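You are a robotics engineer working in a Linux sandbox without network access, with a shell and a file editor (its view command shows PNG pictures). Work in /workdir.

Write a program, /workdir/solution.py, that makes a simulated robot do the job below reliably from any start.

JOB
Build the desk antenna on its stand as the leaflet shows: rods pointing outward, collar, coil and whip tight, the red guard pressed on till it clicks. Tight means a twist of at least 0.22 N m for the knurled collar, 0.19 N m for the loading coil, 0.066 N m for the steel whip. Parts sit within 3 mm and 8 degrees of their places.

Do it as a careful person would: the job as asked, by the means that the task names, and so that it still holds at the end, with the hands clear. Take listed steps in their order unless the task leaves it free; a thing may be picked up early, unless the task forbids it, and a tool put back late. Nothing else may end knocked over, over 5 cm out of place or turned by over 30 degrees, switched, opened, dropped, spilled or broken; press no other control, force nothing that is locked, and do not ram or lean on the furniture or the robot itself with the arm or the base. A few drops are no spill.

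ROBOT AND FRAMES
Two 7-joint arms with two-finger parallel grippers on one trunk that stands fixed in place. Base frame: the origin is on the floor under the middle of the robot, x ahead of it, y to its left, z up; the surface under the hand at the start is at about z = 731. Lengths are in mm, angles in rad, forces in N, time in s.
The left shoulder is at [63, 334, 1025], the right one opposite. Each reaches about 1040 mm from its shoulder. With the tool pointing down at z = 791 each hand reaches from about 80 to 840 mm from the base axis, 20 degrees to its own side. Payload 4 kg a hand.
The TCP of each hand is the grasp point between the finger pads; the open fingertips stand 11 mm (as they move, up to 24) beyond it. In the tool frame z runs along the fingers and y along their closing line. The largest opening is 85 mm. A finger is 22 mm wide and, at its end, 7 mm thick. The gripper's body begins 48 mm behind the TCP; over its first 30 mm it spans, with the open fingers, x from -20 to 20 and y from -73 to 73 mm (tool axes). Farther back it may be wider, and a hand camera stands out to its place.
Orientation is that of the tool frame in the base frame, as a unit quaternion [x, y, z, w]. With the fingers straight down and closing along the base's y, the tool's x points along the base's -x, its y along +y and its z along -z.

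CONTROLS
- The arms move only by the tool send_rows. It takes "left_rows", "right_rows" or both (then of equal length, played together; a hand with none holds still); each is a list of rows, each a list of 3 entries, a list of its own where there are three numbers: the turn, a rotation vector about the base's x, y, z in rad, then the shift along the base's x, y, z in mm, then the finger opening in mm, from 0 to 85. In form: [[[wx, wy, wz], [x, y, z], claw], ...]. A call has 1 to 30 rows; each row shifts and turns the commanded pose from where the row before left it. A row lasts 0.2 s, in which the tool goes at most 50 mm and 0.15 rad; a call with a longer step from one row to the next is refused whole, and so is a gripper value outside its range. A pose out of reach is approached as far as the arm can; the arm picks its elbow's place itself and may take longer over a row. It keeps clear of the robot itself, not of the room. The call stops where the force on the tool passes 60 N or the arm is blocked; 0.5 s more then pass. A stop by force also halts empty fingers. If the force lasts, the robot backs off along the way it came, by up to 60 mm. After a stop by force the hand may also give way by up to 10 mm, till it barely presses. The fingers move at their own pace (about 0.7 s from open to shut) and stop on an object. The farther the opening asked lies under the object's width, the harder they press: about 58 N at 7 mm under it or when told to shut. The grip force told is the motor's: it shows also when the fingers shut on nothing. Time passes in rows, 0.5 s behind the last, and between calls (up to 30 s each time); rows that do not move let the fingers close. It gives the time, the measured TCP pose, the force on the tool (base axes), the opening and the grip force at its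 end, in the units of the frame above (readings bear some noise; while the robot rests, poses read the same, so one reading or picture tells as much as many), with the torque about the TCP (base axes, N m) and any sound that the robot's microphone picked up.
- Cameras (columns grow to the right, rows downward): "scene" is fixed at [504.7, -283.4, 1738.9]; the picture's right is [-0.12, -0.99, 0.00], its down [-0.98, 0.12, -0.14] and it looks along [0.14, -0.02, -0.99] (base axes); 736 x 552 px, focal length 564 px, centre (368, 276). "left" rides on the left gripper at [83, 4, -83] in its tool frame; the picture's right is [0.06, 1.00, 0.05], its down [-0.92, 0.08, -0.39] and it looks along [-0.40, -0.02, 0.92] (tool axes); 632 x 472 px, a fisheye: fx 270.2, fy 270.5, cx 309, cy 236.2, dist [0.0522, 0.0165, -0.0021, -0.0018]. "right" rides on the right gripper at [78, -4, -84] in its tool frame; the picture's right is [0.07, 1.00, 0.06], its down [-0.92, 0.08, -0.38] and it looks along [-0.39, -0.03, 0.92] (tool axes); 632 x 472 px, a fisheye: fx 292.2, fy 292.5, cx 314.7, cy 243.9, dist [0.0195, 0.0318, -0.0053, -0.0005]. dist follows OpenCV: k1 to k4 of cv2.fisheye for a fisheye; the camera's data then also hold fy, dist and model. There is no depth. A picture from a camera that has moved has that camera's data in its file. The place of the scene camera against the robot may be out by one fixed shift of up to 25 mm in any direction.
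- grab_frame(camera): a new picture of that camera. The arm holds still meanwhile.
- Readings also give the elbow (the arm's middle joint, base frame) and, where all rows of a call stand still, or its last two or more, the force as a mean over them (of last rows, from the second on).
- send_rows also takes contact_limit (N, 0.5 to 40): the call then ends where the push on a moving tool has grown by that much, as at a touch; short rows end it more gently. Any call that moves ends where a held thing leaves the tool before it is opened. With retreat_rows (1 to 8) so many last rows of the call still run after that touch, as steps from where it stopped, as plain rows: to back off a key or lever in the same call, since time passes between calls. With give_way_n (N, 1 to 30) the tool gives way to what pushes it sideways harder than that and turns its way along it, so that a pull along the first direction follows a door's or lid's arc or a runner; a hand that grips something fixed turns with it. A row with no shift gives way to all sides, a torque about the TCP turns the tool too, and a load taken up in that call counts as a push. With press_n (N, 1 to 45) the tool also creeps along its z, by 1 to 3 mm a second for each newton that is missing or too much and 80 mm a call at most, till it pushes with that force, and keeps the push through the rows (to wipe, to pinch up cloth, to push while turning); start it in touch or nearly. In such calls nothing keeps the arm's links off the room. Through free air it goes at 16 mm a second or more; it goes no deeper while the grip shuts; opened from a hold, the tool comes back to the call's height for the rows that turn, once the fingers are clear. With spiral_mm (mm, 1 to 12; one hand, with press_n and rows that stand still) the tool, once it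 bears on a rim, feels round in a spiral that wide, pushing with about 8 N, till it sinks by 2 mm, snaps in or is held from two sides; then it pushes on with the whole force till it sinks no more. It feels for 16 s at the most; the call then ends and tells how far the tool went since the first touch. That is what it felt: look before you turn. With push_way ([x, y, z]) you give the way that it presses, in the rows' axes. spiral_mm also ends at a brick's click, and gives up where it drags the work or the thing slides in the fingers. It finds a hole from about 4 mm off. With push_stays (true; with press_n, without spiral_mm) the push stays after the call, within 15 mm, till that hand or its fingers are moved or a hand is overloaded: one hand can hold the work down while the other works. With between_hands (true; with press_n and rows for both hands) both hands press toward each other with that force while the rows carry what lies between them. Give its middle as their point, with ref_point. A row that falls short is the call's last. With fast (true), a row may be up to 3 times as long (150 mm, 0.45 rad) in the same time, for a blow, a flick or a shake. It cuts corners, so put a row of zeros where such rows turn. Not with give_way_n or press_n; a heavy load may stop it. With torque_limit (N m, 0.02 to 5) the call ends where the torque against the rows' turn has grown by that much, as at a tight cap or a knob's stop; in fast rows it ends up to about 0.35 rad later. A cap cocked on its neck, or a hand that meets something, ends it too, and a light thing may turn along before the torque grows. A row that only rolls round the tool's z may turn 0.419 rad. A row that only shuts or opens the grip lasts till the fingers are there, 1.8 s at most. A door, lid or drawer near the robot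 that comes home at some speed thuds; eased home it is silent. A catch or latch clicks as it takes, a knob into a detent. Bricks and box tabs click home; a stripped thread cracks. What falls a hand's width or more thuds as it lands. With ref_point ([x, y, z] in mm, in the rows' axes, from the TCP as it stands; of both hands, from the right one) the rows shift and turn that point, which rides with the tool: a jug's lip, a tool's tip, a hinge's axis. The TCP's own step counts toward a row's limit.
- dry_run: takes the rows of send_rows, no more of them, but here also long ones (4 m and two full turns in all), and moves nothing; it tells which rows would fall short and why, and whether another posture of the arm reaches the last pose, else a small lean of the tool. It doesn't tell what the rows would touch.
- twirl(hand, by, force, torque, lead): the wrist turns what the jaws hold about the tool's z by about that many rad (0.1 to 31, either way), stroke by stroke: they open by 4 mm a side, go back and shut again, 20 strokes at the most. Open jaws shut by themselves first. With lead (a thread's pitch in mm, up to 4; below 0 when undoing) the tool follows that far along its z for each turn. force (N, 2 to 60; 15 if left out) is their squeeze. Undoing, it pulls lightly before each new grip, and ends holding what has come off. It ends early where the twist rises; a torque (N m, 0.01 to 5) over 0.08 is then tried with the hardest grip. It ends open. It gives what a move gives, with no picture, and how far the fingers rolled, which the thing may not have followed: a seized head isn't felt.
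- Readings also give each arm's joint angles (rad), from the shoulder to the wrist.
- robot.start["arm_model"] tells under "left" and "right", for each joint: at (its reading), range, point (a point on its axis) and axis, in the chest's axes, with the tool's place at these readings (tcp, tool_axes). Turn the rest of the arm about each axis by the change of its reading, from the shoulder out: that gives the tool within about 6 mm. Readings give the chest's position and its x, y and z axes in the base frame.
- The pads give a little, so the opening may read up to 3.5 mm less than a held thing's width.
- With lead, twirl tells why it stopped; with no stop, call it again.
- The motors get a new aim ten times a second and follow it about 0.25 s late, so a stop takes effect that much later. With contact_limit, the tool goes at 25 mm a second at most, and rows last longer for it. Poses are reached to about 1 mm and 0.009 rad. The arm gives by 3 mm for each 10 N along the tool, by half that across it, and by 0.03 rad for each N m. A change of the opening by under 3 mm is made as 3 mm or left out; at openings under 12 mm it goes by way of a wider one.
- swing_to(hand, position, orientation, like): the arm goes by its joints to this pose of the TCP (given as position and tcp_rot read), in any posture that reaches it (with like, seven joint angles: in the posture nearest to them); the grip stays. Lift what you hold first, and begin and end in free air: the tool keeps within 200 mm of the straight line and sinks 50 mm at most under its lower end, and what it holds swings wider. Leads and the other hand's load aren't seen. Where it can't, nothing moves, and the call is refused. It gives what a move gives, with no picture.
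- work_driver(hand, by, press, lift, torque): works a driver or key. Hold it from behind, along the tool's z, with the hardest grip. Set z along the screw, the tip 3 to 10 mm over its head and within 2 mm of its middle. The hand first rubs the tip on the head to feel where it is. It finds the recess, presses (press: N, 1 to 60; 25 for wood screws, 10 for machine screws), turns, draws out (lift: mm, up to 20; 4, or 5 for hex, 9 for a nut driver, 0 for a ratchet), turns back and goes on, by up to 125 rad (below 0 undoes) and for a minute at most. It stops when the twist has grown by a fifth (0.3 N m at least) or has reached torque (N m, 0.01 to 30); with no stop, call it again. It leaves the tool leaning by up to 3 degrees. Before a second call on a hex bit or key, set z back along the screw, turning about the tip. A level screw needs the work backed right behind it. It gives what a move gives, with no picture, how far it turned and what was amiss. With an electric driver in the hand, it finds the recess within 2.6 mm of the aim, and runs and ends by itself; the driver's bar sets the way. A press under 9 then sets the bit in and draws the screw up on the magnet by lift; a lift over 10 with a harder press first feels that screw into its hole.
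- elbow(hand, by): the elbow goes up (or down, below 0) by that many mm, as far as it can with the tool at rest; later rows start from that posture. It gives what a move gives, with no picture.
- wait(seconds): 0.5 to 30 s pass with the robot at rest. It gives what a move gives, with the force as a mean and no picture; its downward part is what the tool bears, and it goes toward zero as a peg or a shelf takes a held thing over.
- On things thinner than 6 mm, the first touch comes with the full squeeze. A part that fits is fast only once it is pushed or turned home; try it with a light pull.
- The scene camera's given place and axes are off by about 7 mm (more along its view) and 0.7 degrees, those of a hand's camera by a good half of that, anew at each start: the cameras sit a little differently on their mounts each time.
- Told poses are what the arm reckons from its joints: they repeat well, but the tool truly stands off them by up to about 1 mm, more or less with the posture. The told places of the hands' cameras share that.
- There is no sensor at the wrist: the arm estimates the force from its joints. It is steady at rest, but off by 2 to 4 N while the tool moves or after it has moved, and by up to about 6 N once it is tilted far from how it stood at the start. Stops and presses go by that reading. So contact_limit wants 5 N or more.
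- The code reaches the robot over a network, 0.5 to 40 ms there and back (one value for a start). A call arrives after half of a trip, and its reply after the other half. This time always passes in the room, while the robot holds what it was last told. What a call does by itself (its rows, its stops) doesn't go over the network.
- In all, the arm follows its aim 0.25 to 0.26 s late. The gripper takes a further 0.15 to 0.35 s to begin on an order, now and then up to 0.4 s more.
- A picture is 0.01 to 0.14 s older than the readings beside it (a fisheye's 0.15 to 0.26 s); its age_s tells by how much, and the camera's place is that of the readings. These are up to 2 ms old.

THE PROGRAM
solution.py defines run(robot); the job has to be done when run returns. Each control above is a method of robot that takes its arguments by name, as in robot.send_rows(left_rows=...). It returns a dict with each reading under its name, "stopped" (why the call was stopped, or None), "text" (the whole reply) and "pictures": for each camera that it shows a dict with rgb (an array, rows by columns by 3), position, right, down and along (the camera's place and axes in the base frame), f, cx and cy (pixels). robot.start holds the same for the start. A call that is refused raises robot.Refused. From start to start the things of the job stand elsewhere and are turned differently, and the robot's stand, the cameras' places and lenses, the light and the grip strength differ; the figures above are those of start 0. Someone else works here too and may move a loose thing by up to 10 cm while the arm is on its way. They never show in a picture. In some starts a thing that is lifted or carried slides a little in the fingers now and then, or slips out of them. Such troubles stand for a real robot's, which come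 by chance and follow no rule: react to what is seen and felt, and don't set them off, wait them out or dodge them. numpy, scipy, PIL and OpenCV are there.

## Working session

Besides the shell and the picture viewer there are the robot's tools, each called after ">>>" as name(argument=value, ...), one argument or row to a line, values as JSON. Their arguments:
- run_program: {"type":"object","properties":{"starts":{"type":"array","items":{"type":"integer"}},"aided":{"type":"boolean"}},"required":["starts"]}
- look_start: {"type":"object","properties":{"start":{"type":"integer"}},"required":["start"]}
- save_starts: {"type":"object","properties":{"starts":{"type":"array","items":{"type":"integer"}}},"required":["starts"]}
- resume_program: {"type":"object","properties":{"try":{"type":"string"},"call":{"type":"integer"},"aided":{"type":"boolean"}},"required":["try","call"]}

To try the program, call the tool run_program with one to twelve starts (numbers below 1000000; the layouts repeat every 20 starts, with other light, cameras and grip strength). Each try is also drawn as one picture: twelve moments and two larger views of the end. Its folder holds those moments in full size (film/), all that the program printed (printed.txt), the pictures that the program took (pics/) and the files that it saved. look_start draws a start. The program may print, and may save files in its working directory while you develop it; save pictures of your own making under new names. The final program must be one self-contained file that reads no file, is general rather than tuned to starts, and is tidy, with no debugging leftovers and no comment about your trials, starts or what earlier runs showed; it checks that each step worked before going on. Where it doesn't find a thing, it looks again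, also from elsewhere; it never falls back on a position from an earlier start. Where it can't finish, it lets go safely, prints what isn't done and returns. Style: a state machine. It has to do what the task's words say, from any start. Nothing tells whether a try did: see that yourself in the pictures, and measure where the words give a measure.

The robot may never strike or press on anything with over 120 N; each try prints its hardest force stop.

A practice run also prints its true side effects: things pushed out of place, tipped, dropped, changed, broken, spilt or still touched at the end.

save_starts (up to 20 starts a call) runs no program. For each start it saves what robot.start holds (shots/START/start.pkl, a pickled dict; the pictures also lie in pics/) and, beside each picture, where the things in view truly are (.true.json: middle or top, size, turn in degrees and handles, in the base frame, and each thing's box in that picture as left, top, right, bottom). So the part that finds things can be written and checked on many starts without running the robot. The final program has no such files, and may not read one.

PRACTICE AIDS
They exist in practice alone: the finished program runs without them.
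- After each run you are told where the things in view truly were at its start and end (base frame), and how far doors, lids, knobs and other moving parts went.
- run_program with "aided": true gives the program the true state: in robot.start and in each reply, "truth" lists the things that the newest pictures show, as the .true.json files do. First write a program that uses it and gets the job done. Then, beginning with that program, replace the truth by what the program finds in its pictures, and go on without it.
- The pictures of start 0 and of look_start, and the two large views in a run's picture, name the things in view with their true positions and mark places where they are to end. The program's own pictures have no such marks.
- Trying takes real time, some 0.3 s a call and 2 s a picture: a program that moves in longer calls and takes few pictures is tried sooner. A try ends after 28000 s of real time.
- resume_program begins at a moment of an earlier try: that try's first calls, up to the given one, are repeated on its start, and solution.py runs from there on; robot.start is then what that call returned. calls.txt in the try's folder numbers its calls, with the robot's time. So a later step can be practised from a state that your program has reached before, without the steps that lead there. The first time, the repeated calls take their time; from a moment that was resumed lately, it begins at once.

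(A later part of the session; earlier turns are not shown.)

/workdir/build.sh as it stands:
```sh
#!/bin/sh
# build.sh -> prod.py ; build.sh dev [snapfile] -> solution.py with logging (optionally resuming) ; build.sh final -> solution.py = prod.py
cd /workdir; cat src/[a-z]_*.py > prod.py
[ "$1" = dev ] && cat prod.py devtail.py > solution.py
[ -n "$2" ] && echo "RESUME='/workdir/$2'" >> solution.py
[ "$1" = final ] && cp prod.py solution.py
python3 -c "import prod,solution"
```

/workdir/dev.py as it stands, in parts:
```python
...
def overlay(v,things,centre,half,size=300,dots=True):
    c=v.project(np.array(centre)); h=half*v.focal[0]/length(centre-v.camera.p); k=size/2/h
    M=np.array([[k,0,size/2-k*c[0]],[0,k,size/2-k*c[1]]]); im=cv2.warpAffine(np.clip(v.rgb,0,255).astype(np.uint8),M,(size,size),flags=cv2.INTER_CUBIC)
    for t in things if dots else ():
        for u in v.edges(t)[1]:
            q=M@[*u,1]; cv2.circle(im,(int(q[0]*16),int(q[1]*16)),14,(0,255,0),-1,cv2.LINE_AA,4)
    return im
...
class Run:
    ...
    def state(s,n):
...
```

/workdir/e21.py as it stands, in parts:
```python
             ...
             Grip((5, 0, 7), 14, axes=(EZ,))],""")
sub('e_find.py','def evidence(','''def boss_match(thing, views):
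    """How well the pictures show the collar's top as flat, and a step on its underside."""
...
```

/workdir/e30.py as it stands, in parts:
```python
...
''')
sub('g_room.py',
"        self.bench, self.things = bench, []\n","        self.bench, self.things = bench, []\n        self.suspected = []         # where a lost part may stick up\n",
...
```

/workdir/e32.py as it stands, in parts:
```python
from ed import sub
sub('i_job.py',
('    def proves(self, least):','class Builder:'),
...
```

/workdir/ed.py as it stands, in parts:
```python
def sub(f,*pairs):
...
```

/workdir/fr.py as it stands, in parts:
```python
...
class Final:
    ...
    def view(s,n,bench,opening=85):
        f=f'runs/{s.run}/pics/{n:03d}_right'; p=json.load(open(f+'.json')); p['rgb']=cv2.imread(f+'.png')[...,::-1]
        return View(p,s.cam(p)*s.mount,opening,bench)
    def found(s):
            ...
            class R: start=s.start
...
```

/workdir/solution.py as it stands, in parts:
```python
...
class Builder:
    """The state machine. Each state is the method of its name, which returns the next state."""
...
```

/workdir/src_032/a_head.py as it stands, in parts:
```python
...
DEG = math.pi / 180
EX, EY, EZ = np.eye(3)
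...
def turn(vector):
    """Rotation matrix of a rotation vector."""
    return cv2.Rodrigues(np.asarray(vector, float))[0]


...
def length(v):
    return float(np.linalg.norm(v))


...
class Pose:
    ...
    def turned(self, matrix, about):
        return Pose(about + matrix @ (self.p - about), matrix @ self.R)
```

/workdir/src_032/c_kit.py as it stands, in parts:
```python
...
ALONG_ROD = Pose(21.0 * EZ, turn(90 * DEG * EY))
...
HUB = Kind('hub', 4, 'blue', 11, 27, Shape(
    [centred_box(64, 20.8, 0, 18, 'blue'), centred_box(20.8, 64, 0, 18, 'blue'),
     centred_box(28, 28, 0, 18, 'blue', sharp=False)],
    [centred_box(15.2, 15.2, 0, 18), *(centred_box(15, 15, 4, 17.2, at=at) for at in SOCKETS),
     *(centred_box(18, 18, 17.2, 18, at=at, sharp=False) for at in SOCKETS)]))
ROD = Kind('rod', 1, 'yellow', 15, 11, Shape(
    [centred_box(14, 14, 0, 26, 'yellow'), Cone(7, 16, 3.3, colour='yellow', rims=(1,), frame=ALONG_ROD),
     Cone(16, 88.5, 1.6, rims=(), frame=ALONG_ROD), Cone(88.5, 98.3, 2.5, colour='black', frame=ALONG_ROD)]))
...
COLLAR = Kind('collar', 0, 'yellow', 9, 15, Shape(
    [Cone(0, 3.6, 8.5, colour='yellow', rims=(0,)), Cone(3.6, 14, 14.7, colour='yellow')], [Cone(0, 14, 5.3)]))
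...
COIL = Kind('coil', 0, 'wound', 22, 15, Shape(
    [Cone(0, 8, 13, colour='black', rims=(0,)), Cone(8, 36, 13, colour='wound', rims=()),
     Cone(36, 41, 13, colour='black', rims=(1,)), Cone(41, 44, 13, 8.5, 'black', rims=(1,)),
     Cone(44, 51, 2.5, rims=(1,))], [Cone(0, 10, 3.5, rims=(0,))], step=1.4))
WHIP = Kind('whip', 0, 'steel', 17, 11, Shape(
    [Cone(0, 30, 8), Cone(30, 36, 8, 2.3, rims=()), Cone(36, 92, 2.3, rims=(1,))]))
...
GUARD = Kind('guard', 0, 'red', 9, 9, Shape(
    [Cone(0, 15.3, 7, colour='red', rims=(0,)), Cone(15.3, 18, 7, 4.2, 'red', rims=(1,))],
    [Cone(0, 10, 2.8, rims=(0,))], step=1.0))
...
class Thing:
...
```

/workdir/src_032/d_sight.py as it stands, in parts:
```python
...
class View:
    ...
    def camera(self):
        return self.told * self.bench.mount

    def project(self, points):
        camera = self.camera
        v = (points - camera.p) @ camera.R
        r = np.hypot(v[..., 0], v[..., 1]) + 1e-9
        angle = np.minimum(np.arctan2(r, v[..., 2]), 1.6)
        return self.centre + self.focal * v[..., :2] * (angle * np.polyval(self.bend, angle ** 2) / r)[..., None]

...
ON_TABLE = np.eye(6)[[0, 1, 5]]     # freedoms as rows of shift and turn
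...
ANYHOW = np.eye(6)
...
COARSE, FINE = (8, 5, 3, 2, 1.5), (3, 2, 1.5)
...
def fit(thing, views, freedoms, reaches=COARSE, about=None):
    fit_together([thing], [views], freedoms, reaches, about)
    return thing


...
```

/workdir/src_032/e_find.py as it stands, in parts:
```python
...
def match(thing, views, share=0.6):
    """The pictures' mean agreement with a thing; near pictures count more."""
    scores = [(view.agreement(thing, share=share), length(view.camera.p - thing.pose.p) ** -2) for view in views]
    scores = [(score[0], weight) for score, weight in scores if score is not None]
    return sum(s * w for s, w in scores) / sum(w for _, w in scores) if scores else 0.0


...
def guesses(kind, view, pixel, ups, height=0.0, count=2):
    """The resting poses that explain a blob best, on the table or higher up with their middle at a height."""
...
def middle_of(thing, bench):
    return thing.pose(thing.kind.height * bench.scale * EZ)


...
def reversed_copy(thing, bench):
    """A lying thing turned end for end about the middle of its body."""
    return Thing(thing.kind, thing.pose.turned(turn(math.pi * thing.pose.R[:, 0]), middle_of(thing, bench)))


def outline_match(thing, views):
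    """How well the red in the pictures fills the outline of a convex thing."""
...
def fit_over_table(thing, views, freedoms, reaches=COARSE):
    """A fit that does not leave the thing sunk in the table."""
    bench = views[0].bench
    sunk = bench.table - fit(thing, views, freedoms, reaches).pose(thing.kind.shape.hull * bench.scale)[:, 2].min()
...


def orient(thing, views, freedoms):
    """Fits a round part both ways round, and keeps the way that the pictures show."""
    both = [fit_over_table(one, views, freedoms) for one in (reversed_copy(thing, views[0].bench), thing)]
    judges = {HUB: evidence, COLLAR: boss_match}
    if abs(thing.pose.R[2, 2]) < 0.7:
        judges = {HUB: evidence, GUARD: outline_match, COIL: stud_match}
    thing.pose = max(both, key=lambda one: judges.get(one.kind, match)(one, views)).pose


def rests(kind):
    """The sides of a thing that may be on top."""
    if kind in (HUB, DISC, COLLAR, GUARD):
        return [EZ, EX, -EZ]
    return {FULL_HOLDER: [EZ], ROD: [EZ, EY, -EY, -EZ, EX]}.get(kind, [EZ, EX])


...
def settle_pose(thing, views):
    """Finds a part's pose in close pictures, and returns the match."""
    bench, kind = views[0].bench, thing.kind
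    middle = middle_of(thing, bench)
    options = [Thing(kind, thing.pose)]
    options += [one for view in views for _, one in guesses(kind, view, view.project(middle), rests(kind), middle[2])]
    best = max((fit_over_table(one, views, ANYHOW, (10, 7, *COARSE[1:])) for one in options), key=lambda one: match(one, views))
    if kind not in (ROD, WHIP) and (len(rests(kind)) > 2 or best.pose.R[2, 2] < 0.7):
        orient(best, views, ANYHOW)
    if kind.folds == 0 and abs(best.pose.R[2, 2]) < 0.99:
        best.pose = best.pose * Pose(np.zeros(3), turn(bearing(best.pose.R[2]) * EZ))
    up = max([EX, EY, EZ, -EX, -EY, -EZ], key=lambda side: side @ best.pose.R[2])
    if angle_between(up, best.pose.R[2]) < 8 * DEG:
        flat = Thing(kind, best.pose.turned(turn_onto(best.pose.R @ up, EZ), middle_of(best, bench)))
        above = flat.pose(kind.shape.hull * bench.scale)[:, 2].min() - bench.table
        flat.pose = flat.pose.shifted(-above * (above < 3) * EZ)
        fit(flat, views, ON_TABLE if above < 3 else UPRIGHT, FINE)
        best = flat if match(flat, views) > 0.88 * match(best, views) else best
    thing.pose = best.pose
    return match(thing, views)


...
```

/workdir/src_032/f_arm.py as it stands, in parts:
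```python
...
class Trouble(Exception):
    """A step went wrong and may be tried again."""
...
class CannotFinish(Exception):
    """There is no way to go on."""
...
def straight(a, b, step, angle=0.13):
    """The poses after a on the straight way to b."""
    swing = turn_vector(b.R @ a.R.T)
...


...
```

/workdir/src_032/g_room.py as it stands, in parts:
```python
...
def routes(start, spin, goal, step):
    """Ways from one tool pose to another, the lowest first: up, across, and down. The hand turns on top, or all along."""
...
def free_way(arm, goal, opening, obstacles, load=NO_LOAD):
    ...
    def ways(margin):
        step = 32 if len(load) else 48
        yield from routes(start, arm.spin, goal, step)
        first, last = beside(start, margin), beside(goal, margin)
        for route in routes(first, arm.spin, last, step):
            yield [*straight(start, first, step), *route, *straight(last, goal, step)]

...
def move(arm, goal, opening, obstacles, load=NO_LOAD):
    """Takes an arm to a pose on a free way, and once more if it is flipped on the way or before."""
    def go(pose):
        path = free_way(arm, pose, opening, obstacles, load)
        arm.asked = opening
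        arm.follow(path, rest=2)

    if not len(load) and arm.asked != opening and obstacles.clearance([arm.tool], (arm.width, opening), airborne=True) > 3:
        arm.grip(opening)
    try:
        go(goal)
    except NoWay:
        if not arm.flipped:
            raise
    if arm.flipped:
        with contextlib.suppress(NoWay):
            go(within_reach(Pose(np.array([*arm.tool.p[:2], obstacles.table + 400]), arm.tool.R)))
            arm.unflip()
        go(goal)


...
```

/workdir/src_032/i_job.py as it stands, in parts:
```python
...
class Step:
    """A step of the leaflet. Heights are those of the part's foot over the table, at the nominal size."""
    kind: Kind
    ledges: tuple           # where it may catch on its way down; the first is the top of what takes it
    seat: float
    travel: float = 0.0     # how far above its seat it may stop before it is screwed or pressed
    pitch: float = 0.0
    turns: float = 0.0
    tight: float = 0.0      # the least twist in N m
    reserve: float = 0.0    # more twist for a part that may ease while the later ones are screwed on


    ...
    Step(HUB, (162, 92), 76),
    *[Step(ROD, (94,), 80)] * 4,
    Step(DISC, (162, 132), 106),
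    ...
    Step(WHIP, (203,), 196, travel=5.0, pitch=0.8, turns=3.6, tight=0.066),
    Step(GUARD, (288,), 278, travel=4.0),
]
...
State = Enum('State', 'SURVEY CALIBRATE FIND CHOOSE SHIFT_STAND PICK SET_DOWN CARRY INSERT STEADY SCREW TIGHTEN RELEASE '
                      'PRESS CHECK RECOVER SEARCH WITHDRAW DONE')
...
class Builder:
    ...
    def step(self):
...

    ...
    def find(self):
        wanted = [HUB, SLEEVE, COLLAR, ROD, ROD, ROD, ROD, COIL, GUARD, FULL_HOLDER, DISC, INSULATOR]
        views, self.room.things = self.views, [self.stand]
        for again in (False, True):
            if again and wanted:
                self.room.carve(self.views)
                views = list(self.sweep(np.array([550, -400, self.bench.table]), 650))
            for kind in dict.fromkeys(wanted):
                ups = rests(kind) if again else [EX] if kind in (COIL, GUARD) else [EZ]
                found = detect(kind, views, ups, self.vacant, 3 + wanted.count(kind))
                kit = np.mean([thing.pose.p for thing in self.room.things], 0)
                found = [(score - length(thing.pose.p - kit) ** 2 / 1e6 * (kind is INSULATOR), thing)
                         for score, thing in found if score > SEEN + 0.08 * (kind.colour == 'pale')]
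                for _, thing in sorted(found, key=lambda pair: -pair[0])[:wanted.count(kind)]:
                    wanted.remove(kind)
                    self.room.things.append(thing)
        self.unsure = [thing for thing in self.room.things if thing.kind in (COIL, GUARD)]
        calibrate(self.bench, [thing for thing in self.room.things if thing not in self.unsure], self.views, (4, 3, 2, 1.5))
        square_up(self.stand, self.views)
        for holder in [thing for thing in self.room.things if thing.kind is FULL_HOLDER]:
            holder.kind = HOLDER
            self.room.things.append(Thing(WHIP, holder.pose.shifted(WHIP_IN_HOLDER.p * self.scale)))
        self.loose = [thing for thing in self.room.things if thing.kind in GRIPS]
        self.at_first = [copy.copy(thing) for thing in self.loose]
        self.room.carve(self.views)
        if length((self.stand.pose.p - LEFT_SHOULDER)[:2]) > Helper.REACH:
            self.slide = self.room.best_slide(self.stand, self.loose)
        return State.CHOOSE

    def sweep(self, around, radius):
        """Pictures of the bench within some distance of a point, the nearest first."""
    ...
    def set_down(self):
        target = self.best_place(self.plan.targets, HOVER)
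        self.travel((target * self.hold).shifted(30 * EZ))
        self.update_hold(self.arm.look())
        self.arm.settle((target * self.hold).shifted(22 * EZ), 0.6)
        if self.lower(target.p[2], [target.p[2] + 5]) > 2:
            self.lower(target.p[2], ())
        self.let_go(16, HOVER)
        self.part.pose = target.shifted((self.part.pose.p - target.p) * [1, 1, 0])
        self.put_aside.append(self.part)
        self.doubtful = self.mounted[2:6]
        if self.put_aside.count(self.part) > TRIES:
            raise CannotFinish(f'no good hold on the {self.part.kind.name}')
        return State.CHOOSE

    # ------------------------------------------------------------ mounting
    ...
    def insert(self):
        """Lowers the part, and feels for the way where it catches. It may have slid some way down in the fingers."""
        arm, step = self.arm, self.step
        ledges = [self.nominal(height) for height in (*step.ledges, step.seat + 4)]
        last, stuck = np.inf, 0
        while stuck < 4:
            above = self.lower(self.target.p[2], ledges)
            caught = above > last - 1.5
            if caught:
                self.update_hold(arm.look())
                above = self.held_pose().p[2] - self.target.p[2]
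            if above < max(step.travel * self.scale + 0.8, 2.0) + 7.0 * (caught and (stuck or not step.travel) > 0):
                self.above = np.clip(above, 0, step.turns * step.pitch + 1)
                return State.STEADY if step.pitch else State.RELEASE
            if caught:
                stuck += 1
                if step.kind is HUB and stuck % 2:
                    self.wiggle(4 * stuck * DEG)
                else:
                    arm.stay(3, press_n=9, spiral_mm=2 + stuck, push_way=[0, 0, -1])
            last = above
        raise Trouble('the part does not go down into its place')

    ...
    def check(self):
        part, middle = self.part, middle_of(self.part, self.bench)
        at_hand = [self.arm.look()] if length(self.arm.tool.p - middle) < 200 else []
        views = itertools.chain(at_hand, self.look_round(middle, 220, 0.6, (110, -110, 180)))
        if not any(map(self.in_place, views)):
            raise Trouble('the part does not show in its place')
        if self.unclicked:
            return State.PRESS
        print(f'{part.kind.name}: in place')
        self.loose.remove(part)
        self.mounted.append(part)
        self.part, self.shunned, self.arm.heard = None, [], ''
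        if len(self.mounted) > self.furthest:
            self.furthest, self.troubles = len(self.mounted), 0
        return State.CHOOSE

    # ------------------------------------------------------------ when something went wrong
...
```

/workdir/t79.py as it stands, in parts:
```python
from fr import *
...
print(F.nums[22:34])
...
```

View /workdir/v/o.png

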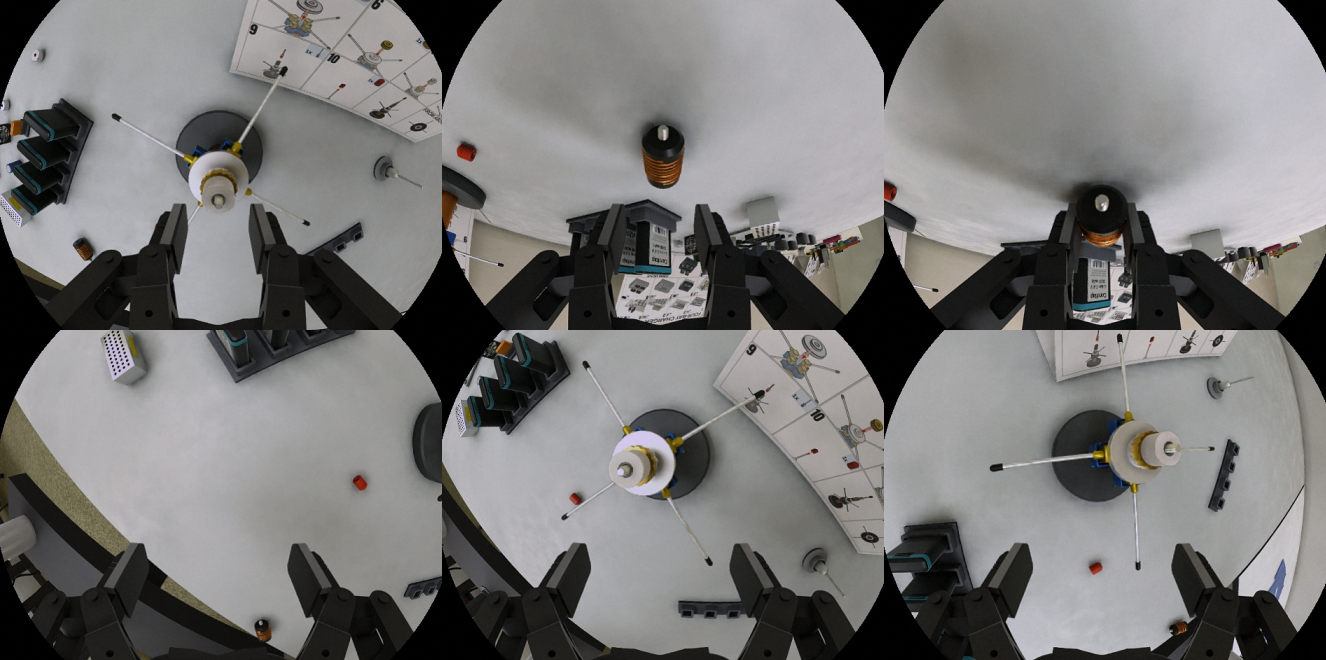

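```bash
cd /workdir && cat > e33.py <<'E'
from ed import sub
sub('g_room.py',
"""        yield from routes(start, arm.spin, goal, step)
""","""        if arm.flipped:
            yield straight(start, goal, step)
        yield from routes(start, arm.spin, goal, step)
""")
sub('e_find.py',
("    both = [fit_over_table(one, views, freedoms)","\n\ndef rests("),
"""    lying = abs(thing.pose.R[2, 2]) < 0.7
    judges = {HUB: evidence, GUARD: outline_match, COIL: stud_match} if lying else {HUB: evidence, COLLAR: boss_match}
    shifts = (0, -3, 3) if lying and thing.kind is GUARD else (0,)
    options = [fit_over_table(Thing(one.kind, one.pose * Pose(shift * EZ)), views, freedoms)
               for one in (reversed_copy(thing, views[0].bench), thing) for shift in shifts]
    thing.pose = max(options, key=lambda one: judges.get(one.kind, match)(one, views)).pose
""",
("    options = [Thing(kind, thing.pose)]\n","    if kind not in (ROD, WHIP) and"),
"""
    def best_fit(poses):
        fits = [fit_over_table(Thing(kind, pose), views, ANYHOW, (10, 7, *COARSE[1:])) for pose in poses]
        return max(fits, key=lambda one: match(one, views))

    guessed = [one for view in views for _, one in guesses(kind, view, view.project(middle), rests(kind), middle[2])]
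    best = best_fit(one.pose for one in (thing, *guessed))
    if kind is ROD:     # its wire fits just as well with the block rolled about it
        wire, along = best.pose(ALONG_ROD.p * bench.scale), best.pose.R[:, 0]
        best = best_fit(best.pose.turned(turn(roll * DEG * along), wire) for roll in range(0, 360, 45))
""")
sub('i_job.py',
"""    reserve: float = 0.0    # more twist""","""    slip: float = 7.0       # how far it may slide down in the fingers unseen, and still be told from one that has caught
    reserve: float = 0.0    # more twist""",
"Step(ROD, (94,), 80)","Step(ROD, (94,), 80, slip=4.5)",
"Step(GUARD, (288,), 278, travel=4.0)","Step(GUARD, (288,), 278, travel=4.0, slip=1.2)",
"""            if above < max(step.travel * self.scale + 0.8, 2.0) + 7.0 * (""",
"""            if above < -4 and step.kind is GUARD:
                raise Trouble('the guard went down beside the whip')
            if above < max(step.travel * self.scale + 0.8, 2.0) + step.slip * (""",
"""            raise CannotFinish(f'no good hold on the {self.part.kind.name}')
        return State.CHOOSE
""","""            raise CannotFinish(f'no good hold on the {self.part.kind.name}')
        return State.SEARCH if self.failed is State.INSERT else State.CHOOSE     # it may have been the wrong way round
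""",
("        print(f'{part.kind.name}: in place')\n","        return State.CHOOSE\n\n    # ------------------------------------------------------------ when"),
"""        self.loose.remove(part)
        self.mounted.append(part)
        self.part, self.failed, self.shunned, self.arm.heard = None, None, [], ''
        if len(self.mounted) > self.furthest:
            print(f'{part.kind.name}: in place')
            self.furthest, self.troubles = len(self.mounted), 0
""")
E
python3 e33.py && ./build.sh && grep -n "failed" src/i_job.py && python3 t79.py | grep -e '->' ; grep -n -B3 -A12 "above -7.3" runs/030_start115/log.txt | cut -c1-260
cat > t87.py <<'E'
from fr import *
for run in sorted(glob.glob('runs/03[01]*')+glob.glob('runs/029*')):
    run=run.split('/')[-1]; r=Run(run)
    if r.off: continue
    fs=sorted(glob.glob(r.dir+'/snap/*.pkl'),key=lambda f:int(f.split('/')[-1].split('_')[0])); n=int(fs[0].split('/')[-1].split('_')[0])
    B=r.state(n); g=[t for t in B.loose if t.kind is GUARD]
    if not g: continue
    g=g[0]; ks=[k for k in sorted(r.pics) if k>n][:2]; k=min(ks,key=lambda k:length(r.view(k,B.bench).camera.p-g.pose.p)); v=r.view(k,B.bench)
    g2=[t for t in r.state(ks[1]+1).loose if t.kind is GUARD][0]
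    orient(g,[v],ON_TABLE); o=fit(reversed_copy(g,B.bench),[v],ON_TABLE,FINE); print(run,round(g.pose.R[:,2]@g2.pose.R[:,2],3),g.pose.p-g2.pose.p,round(outline_match(g,[v]),3),round(outline_match(o,[v]),3))
for n in ('153','140','157'):
    F=Final('032_start'+n); b,things=F.found(); g=[t for t in things if t.kind is GUARD][0]
    k=min(F.nums[14:16],key=lambda k:length(F.view(k,b).camera.p-g.pose.p)); v=F.view(k,b); orient(g,[v],ON_TABLE); print(n,g.pose.p,g.pose.R[:,2],outline_match(g,[v]))
    cv2.imwrite(f'v/g{n}.png',overlay(v,[g],middle_of(g,b),18,280)[...,::-1])
E
python3 t87.py
```

```text
84:        self.shunned = []           # holds that failed in this step
85:        self.troubles, self.failed, self.furthest = 0, None, 0
100:                self.troubles, self.failed = self.troubles + 1, state
534:        return State.SEARCH if self.failed is State.INSERT else State.CHOOSE     # it may have been the wrong way round
811:        self.part, self.failed, self.shunned, self.arm.heard = None, None, [], ''
824:        if self.failed is State.PRESS:
826:        if self.failed is State.RELEASE:
828:        if self.failed in (State.STEADY, State.SCREW, State.TIGHTEN):
833:            if self.failed is State.CARRY and self.troubles % 2:
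835:            if self.failed in (State.CARRY, State.INSERT, State.SET_DOWN) and self.plan.targets != [part.pose]:
838:                if self.failed is State.INSERT:
845:        if self.failed not in (State.CHOOSE, State.SEARCH):
  -> 0.5 [ 590.43 -539.69  743.52] [-0.21 -0.04  0.98]
  -> 0.5 [ 590.44 -539.68  743.53] [-0.21 -0.04  0.98]
  -> 0.5 [ 590.44 -539.69  743.53] [-0.21 -0.04  0.98]
1643-= update_hold [ 0.5 -0.   0.2] guar[-1.5  0.5  1. ] y-117 t176
1644-  # 1239 1900.4 3 press_n=9 spiral_=3 [ 652.8 -410.  1058.3] F [ 0.1 -0.1  9.6] T 0.09 w 14.1 77 q [-0.2  0.1  1.5 -0.2]  {'the right tool went since the ': [-8.0, -12.1, -4.6]} | z1031 y-117 t177
1645-  # 1240 1902.9 10 contact=7 [ 652.1 -410.9 1042.5] F [ 0.8 -3.4  3.7] T 0.2 w 14.1 77 q [-0.2  0.1  1.4 -0.2]   | z1015 y-117 t176
1646:= lower above -7.3 [ 658.  -412.4 1016.8]
1647-> release guard call 1240 cpu 163 wall 2654
1648-  # 1241 1904.0 1 [ 650.8 -410.9 1040.4] F [-2.4 -2.8  1.3] T 0.08 w 29.3 0 q [-0.2  0.1  1.4 -0.2]  {'heard': 'thud'} 
1649-  # 1242 1905.3 4 [ 651.5 -409.9 1071.8] F [-0.1  1.   1. ] T -0.1 w 28.8 0 q [-0.1  0.1  1.5 -0.2]   
1650-= release stan[-1.4  0.4 -0.4] y-88 t0 coll[-1.4  0.4 -1.1] y-83 t0 coil[-1.4  0.4 -1.5] y44 t0 whip[-1.4 -0.6 -1.6] y7 t0
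1651-> check guard call 1242 cpu 163 wall 2658
1652-  # 1243 pic
1653-= locate_stand True [ 667.1 -400.3  740.2] stan[-0.9 -0.3 -0.4] y-88 t0 
1654-  # 1244 1907.2 1 [ 651.5 -410.1 1071.7] F [-0.1  1.1  1. ] T -0.09 w 85.1 0 q [-0.1  0.1  1.5 -0.2]   
1655-  # 1246 1910.1 12 [ 597.1 -379.1 1148.8] F [-0.2 -0.9  0.9] T 0.13 w 85.1 0 q [-0.2  0.4  1.3  0.3]   
1656-  # 1247 pic
1657-= locate_stand True [ 666.6 -400.2  740.2] stan[-1.4 -0.2 -0.4] y-88 t0 
1658-  # 1249 1914.8 19 [ 608.5 -408.5 1156.4] F [-0.1  0.   1.9] T 0.05 w 85.1 0 q [-0.  -0.4  1.5 -0.7]   
029_start100 1.0 [-0.18 -0.06  0.  ] 0.961 0.905
029_start101 1.0 [-0.01  0.    0.  ] 0.95 0.927
029_start103 1.0 [-0.01  0.    0.  ] 0.945 0.931
029_start107 1.0 [ 0. -0. -0.] 0.95 0.909
029_start109 1.0 [0. 0. 0.] 0.956 0.922
029_start110 1.0 [0. 0. 0.] 0.95 0.93
029_start112 1.0 [0.01 0.   0.  ] 0.947 0.901
029_start113 1.0 [0. 0. 0.] 0.959 0.932
029_start114 1.0 [ 0. -0.  0.] 0.951 0.917
029_start115 1.0 [0. 0. 0.] 0.941 0.919
029_start116 1.0 [0. 0. 0.] 0.936 0.899
029_start117 1.0 [-0.02 -0.02 -0.  ] 0.934 0.894
030_start103 1.0 [0. 0. 0.] 0.953 0.937
030_start107 1.0 [0. 0. 0.] 0.949 0.905
030_start115 1.0 [-0.  0.  0.] 0.936 0.914
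030_start118 1.0 [0. 0. 0.] 0.954 0.929
030_start119 1.0 [0. 0. 0.] 0.958 0.921
030_start120 1.0 [ 0.01  0.01 -0.  ] 0.946 0.899
030_start122 1.0 [-0.03  0.   -0.  ] 0.947 0.931
030_start124 1.0 [0.01 0.03 0.  ] 0.958 0.938
030_start125 1.0 [-0.01  0.   -0.  ] 0.945 0.911
030_start126 1.0 [-0. -0. -0.] 0.952 0.912
030_start128 1.0 [ 0.01 -0.    0.  ] 0.954 0.918
030_start131 1.0 [0. 0. 0.] 0.948 0.926
031_start119 1.0 [ 0. -0.  0.] 0.956 0.93
031_start121 1.0 [0. 0. 0.] 0.954 0.928
031_start123 1.0 [0. 0. 0.] 0.958 0.934
031_start127 1.0 [-0.    0.02 -0.  ] 0.953 0.91
031_start129 1.0 [0. 0. 0.] 0.962 0.927
031_start130 1.0 [-0. -0. -0.] 0.955 0.94
031_start132 1.0 [-0.  0. -0.] 0.947 0.894
031_start133 1.0 [0. 0. 0.] 0.955 0.915
031_start134 1.0 [ 0. -0. -0.] 0.955 0.923
031_start136 1.0 [0. 0. 0.] 0.937 0.912
153 [ 312.71 -489.93  744.72] [ 0.4  -0.92 -0.  ] 0.9599335729456946
140 [ 506.78 -491.21  739.75] [-0.82  0.57  0.  ] 0.9513052928589627
157 [ 702.77 -573.13  749.88] [-0.63 -0.78  0.  ] 0.9316899749419885
```

View /workdir/v/g153.png

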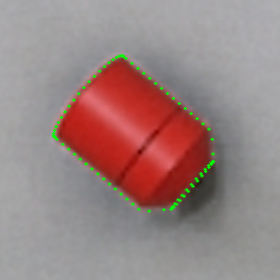

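```bash
cd /workdir && ./build.sh dev && cat >> solution.py <<'E'
_ins=Builder.insert
def insert(B):
    s=B.arm.robot; k=('snag',len(B.mounted))
    if k not in s.dropped:
        s.dropped.add(k)
        if s.rng.random()<{'rod':0.12,'guard':0.8,'whip':0.6}.get(B.step.kind.name,0.35):
            print('! INJECTED SNAG',B.step.kind.name,'call',s.n); raise Trouble('test')
    return _ins(B)
Builder.insert=insert
E
python3 -c "import solution"
```

```text
(no output)
```

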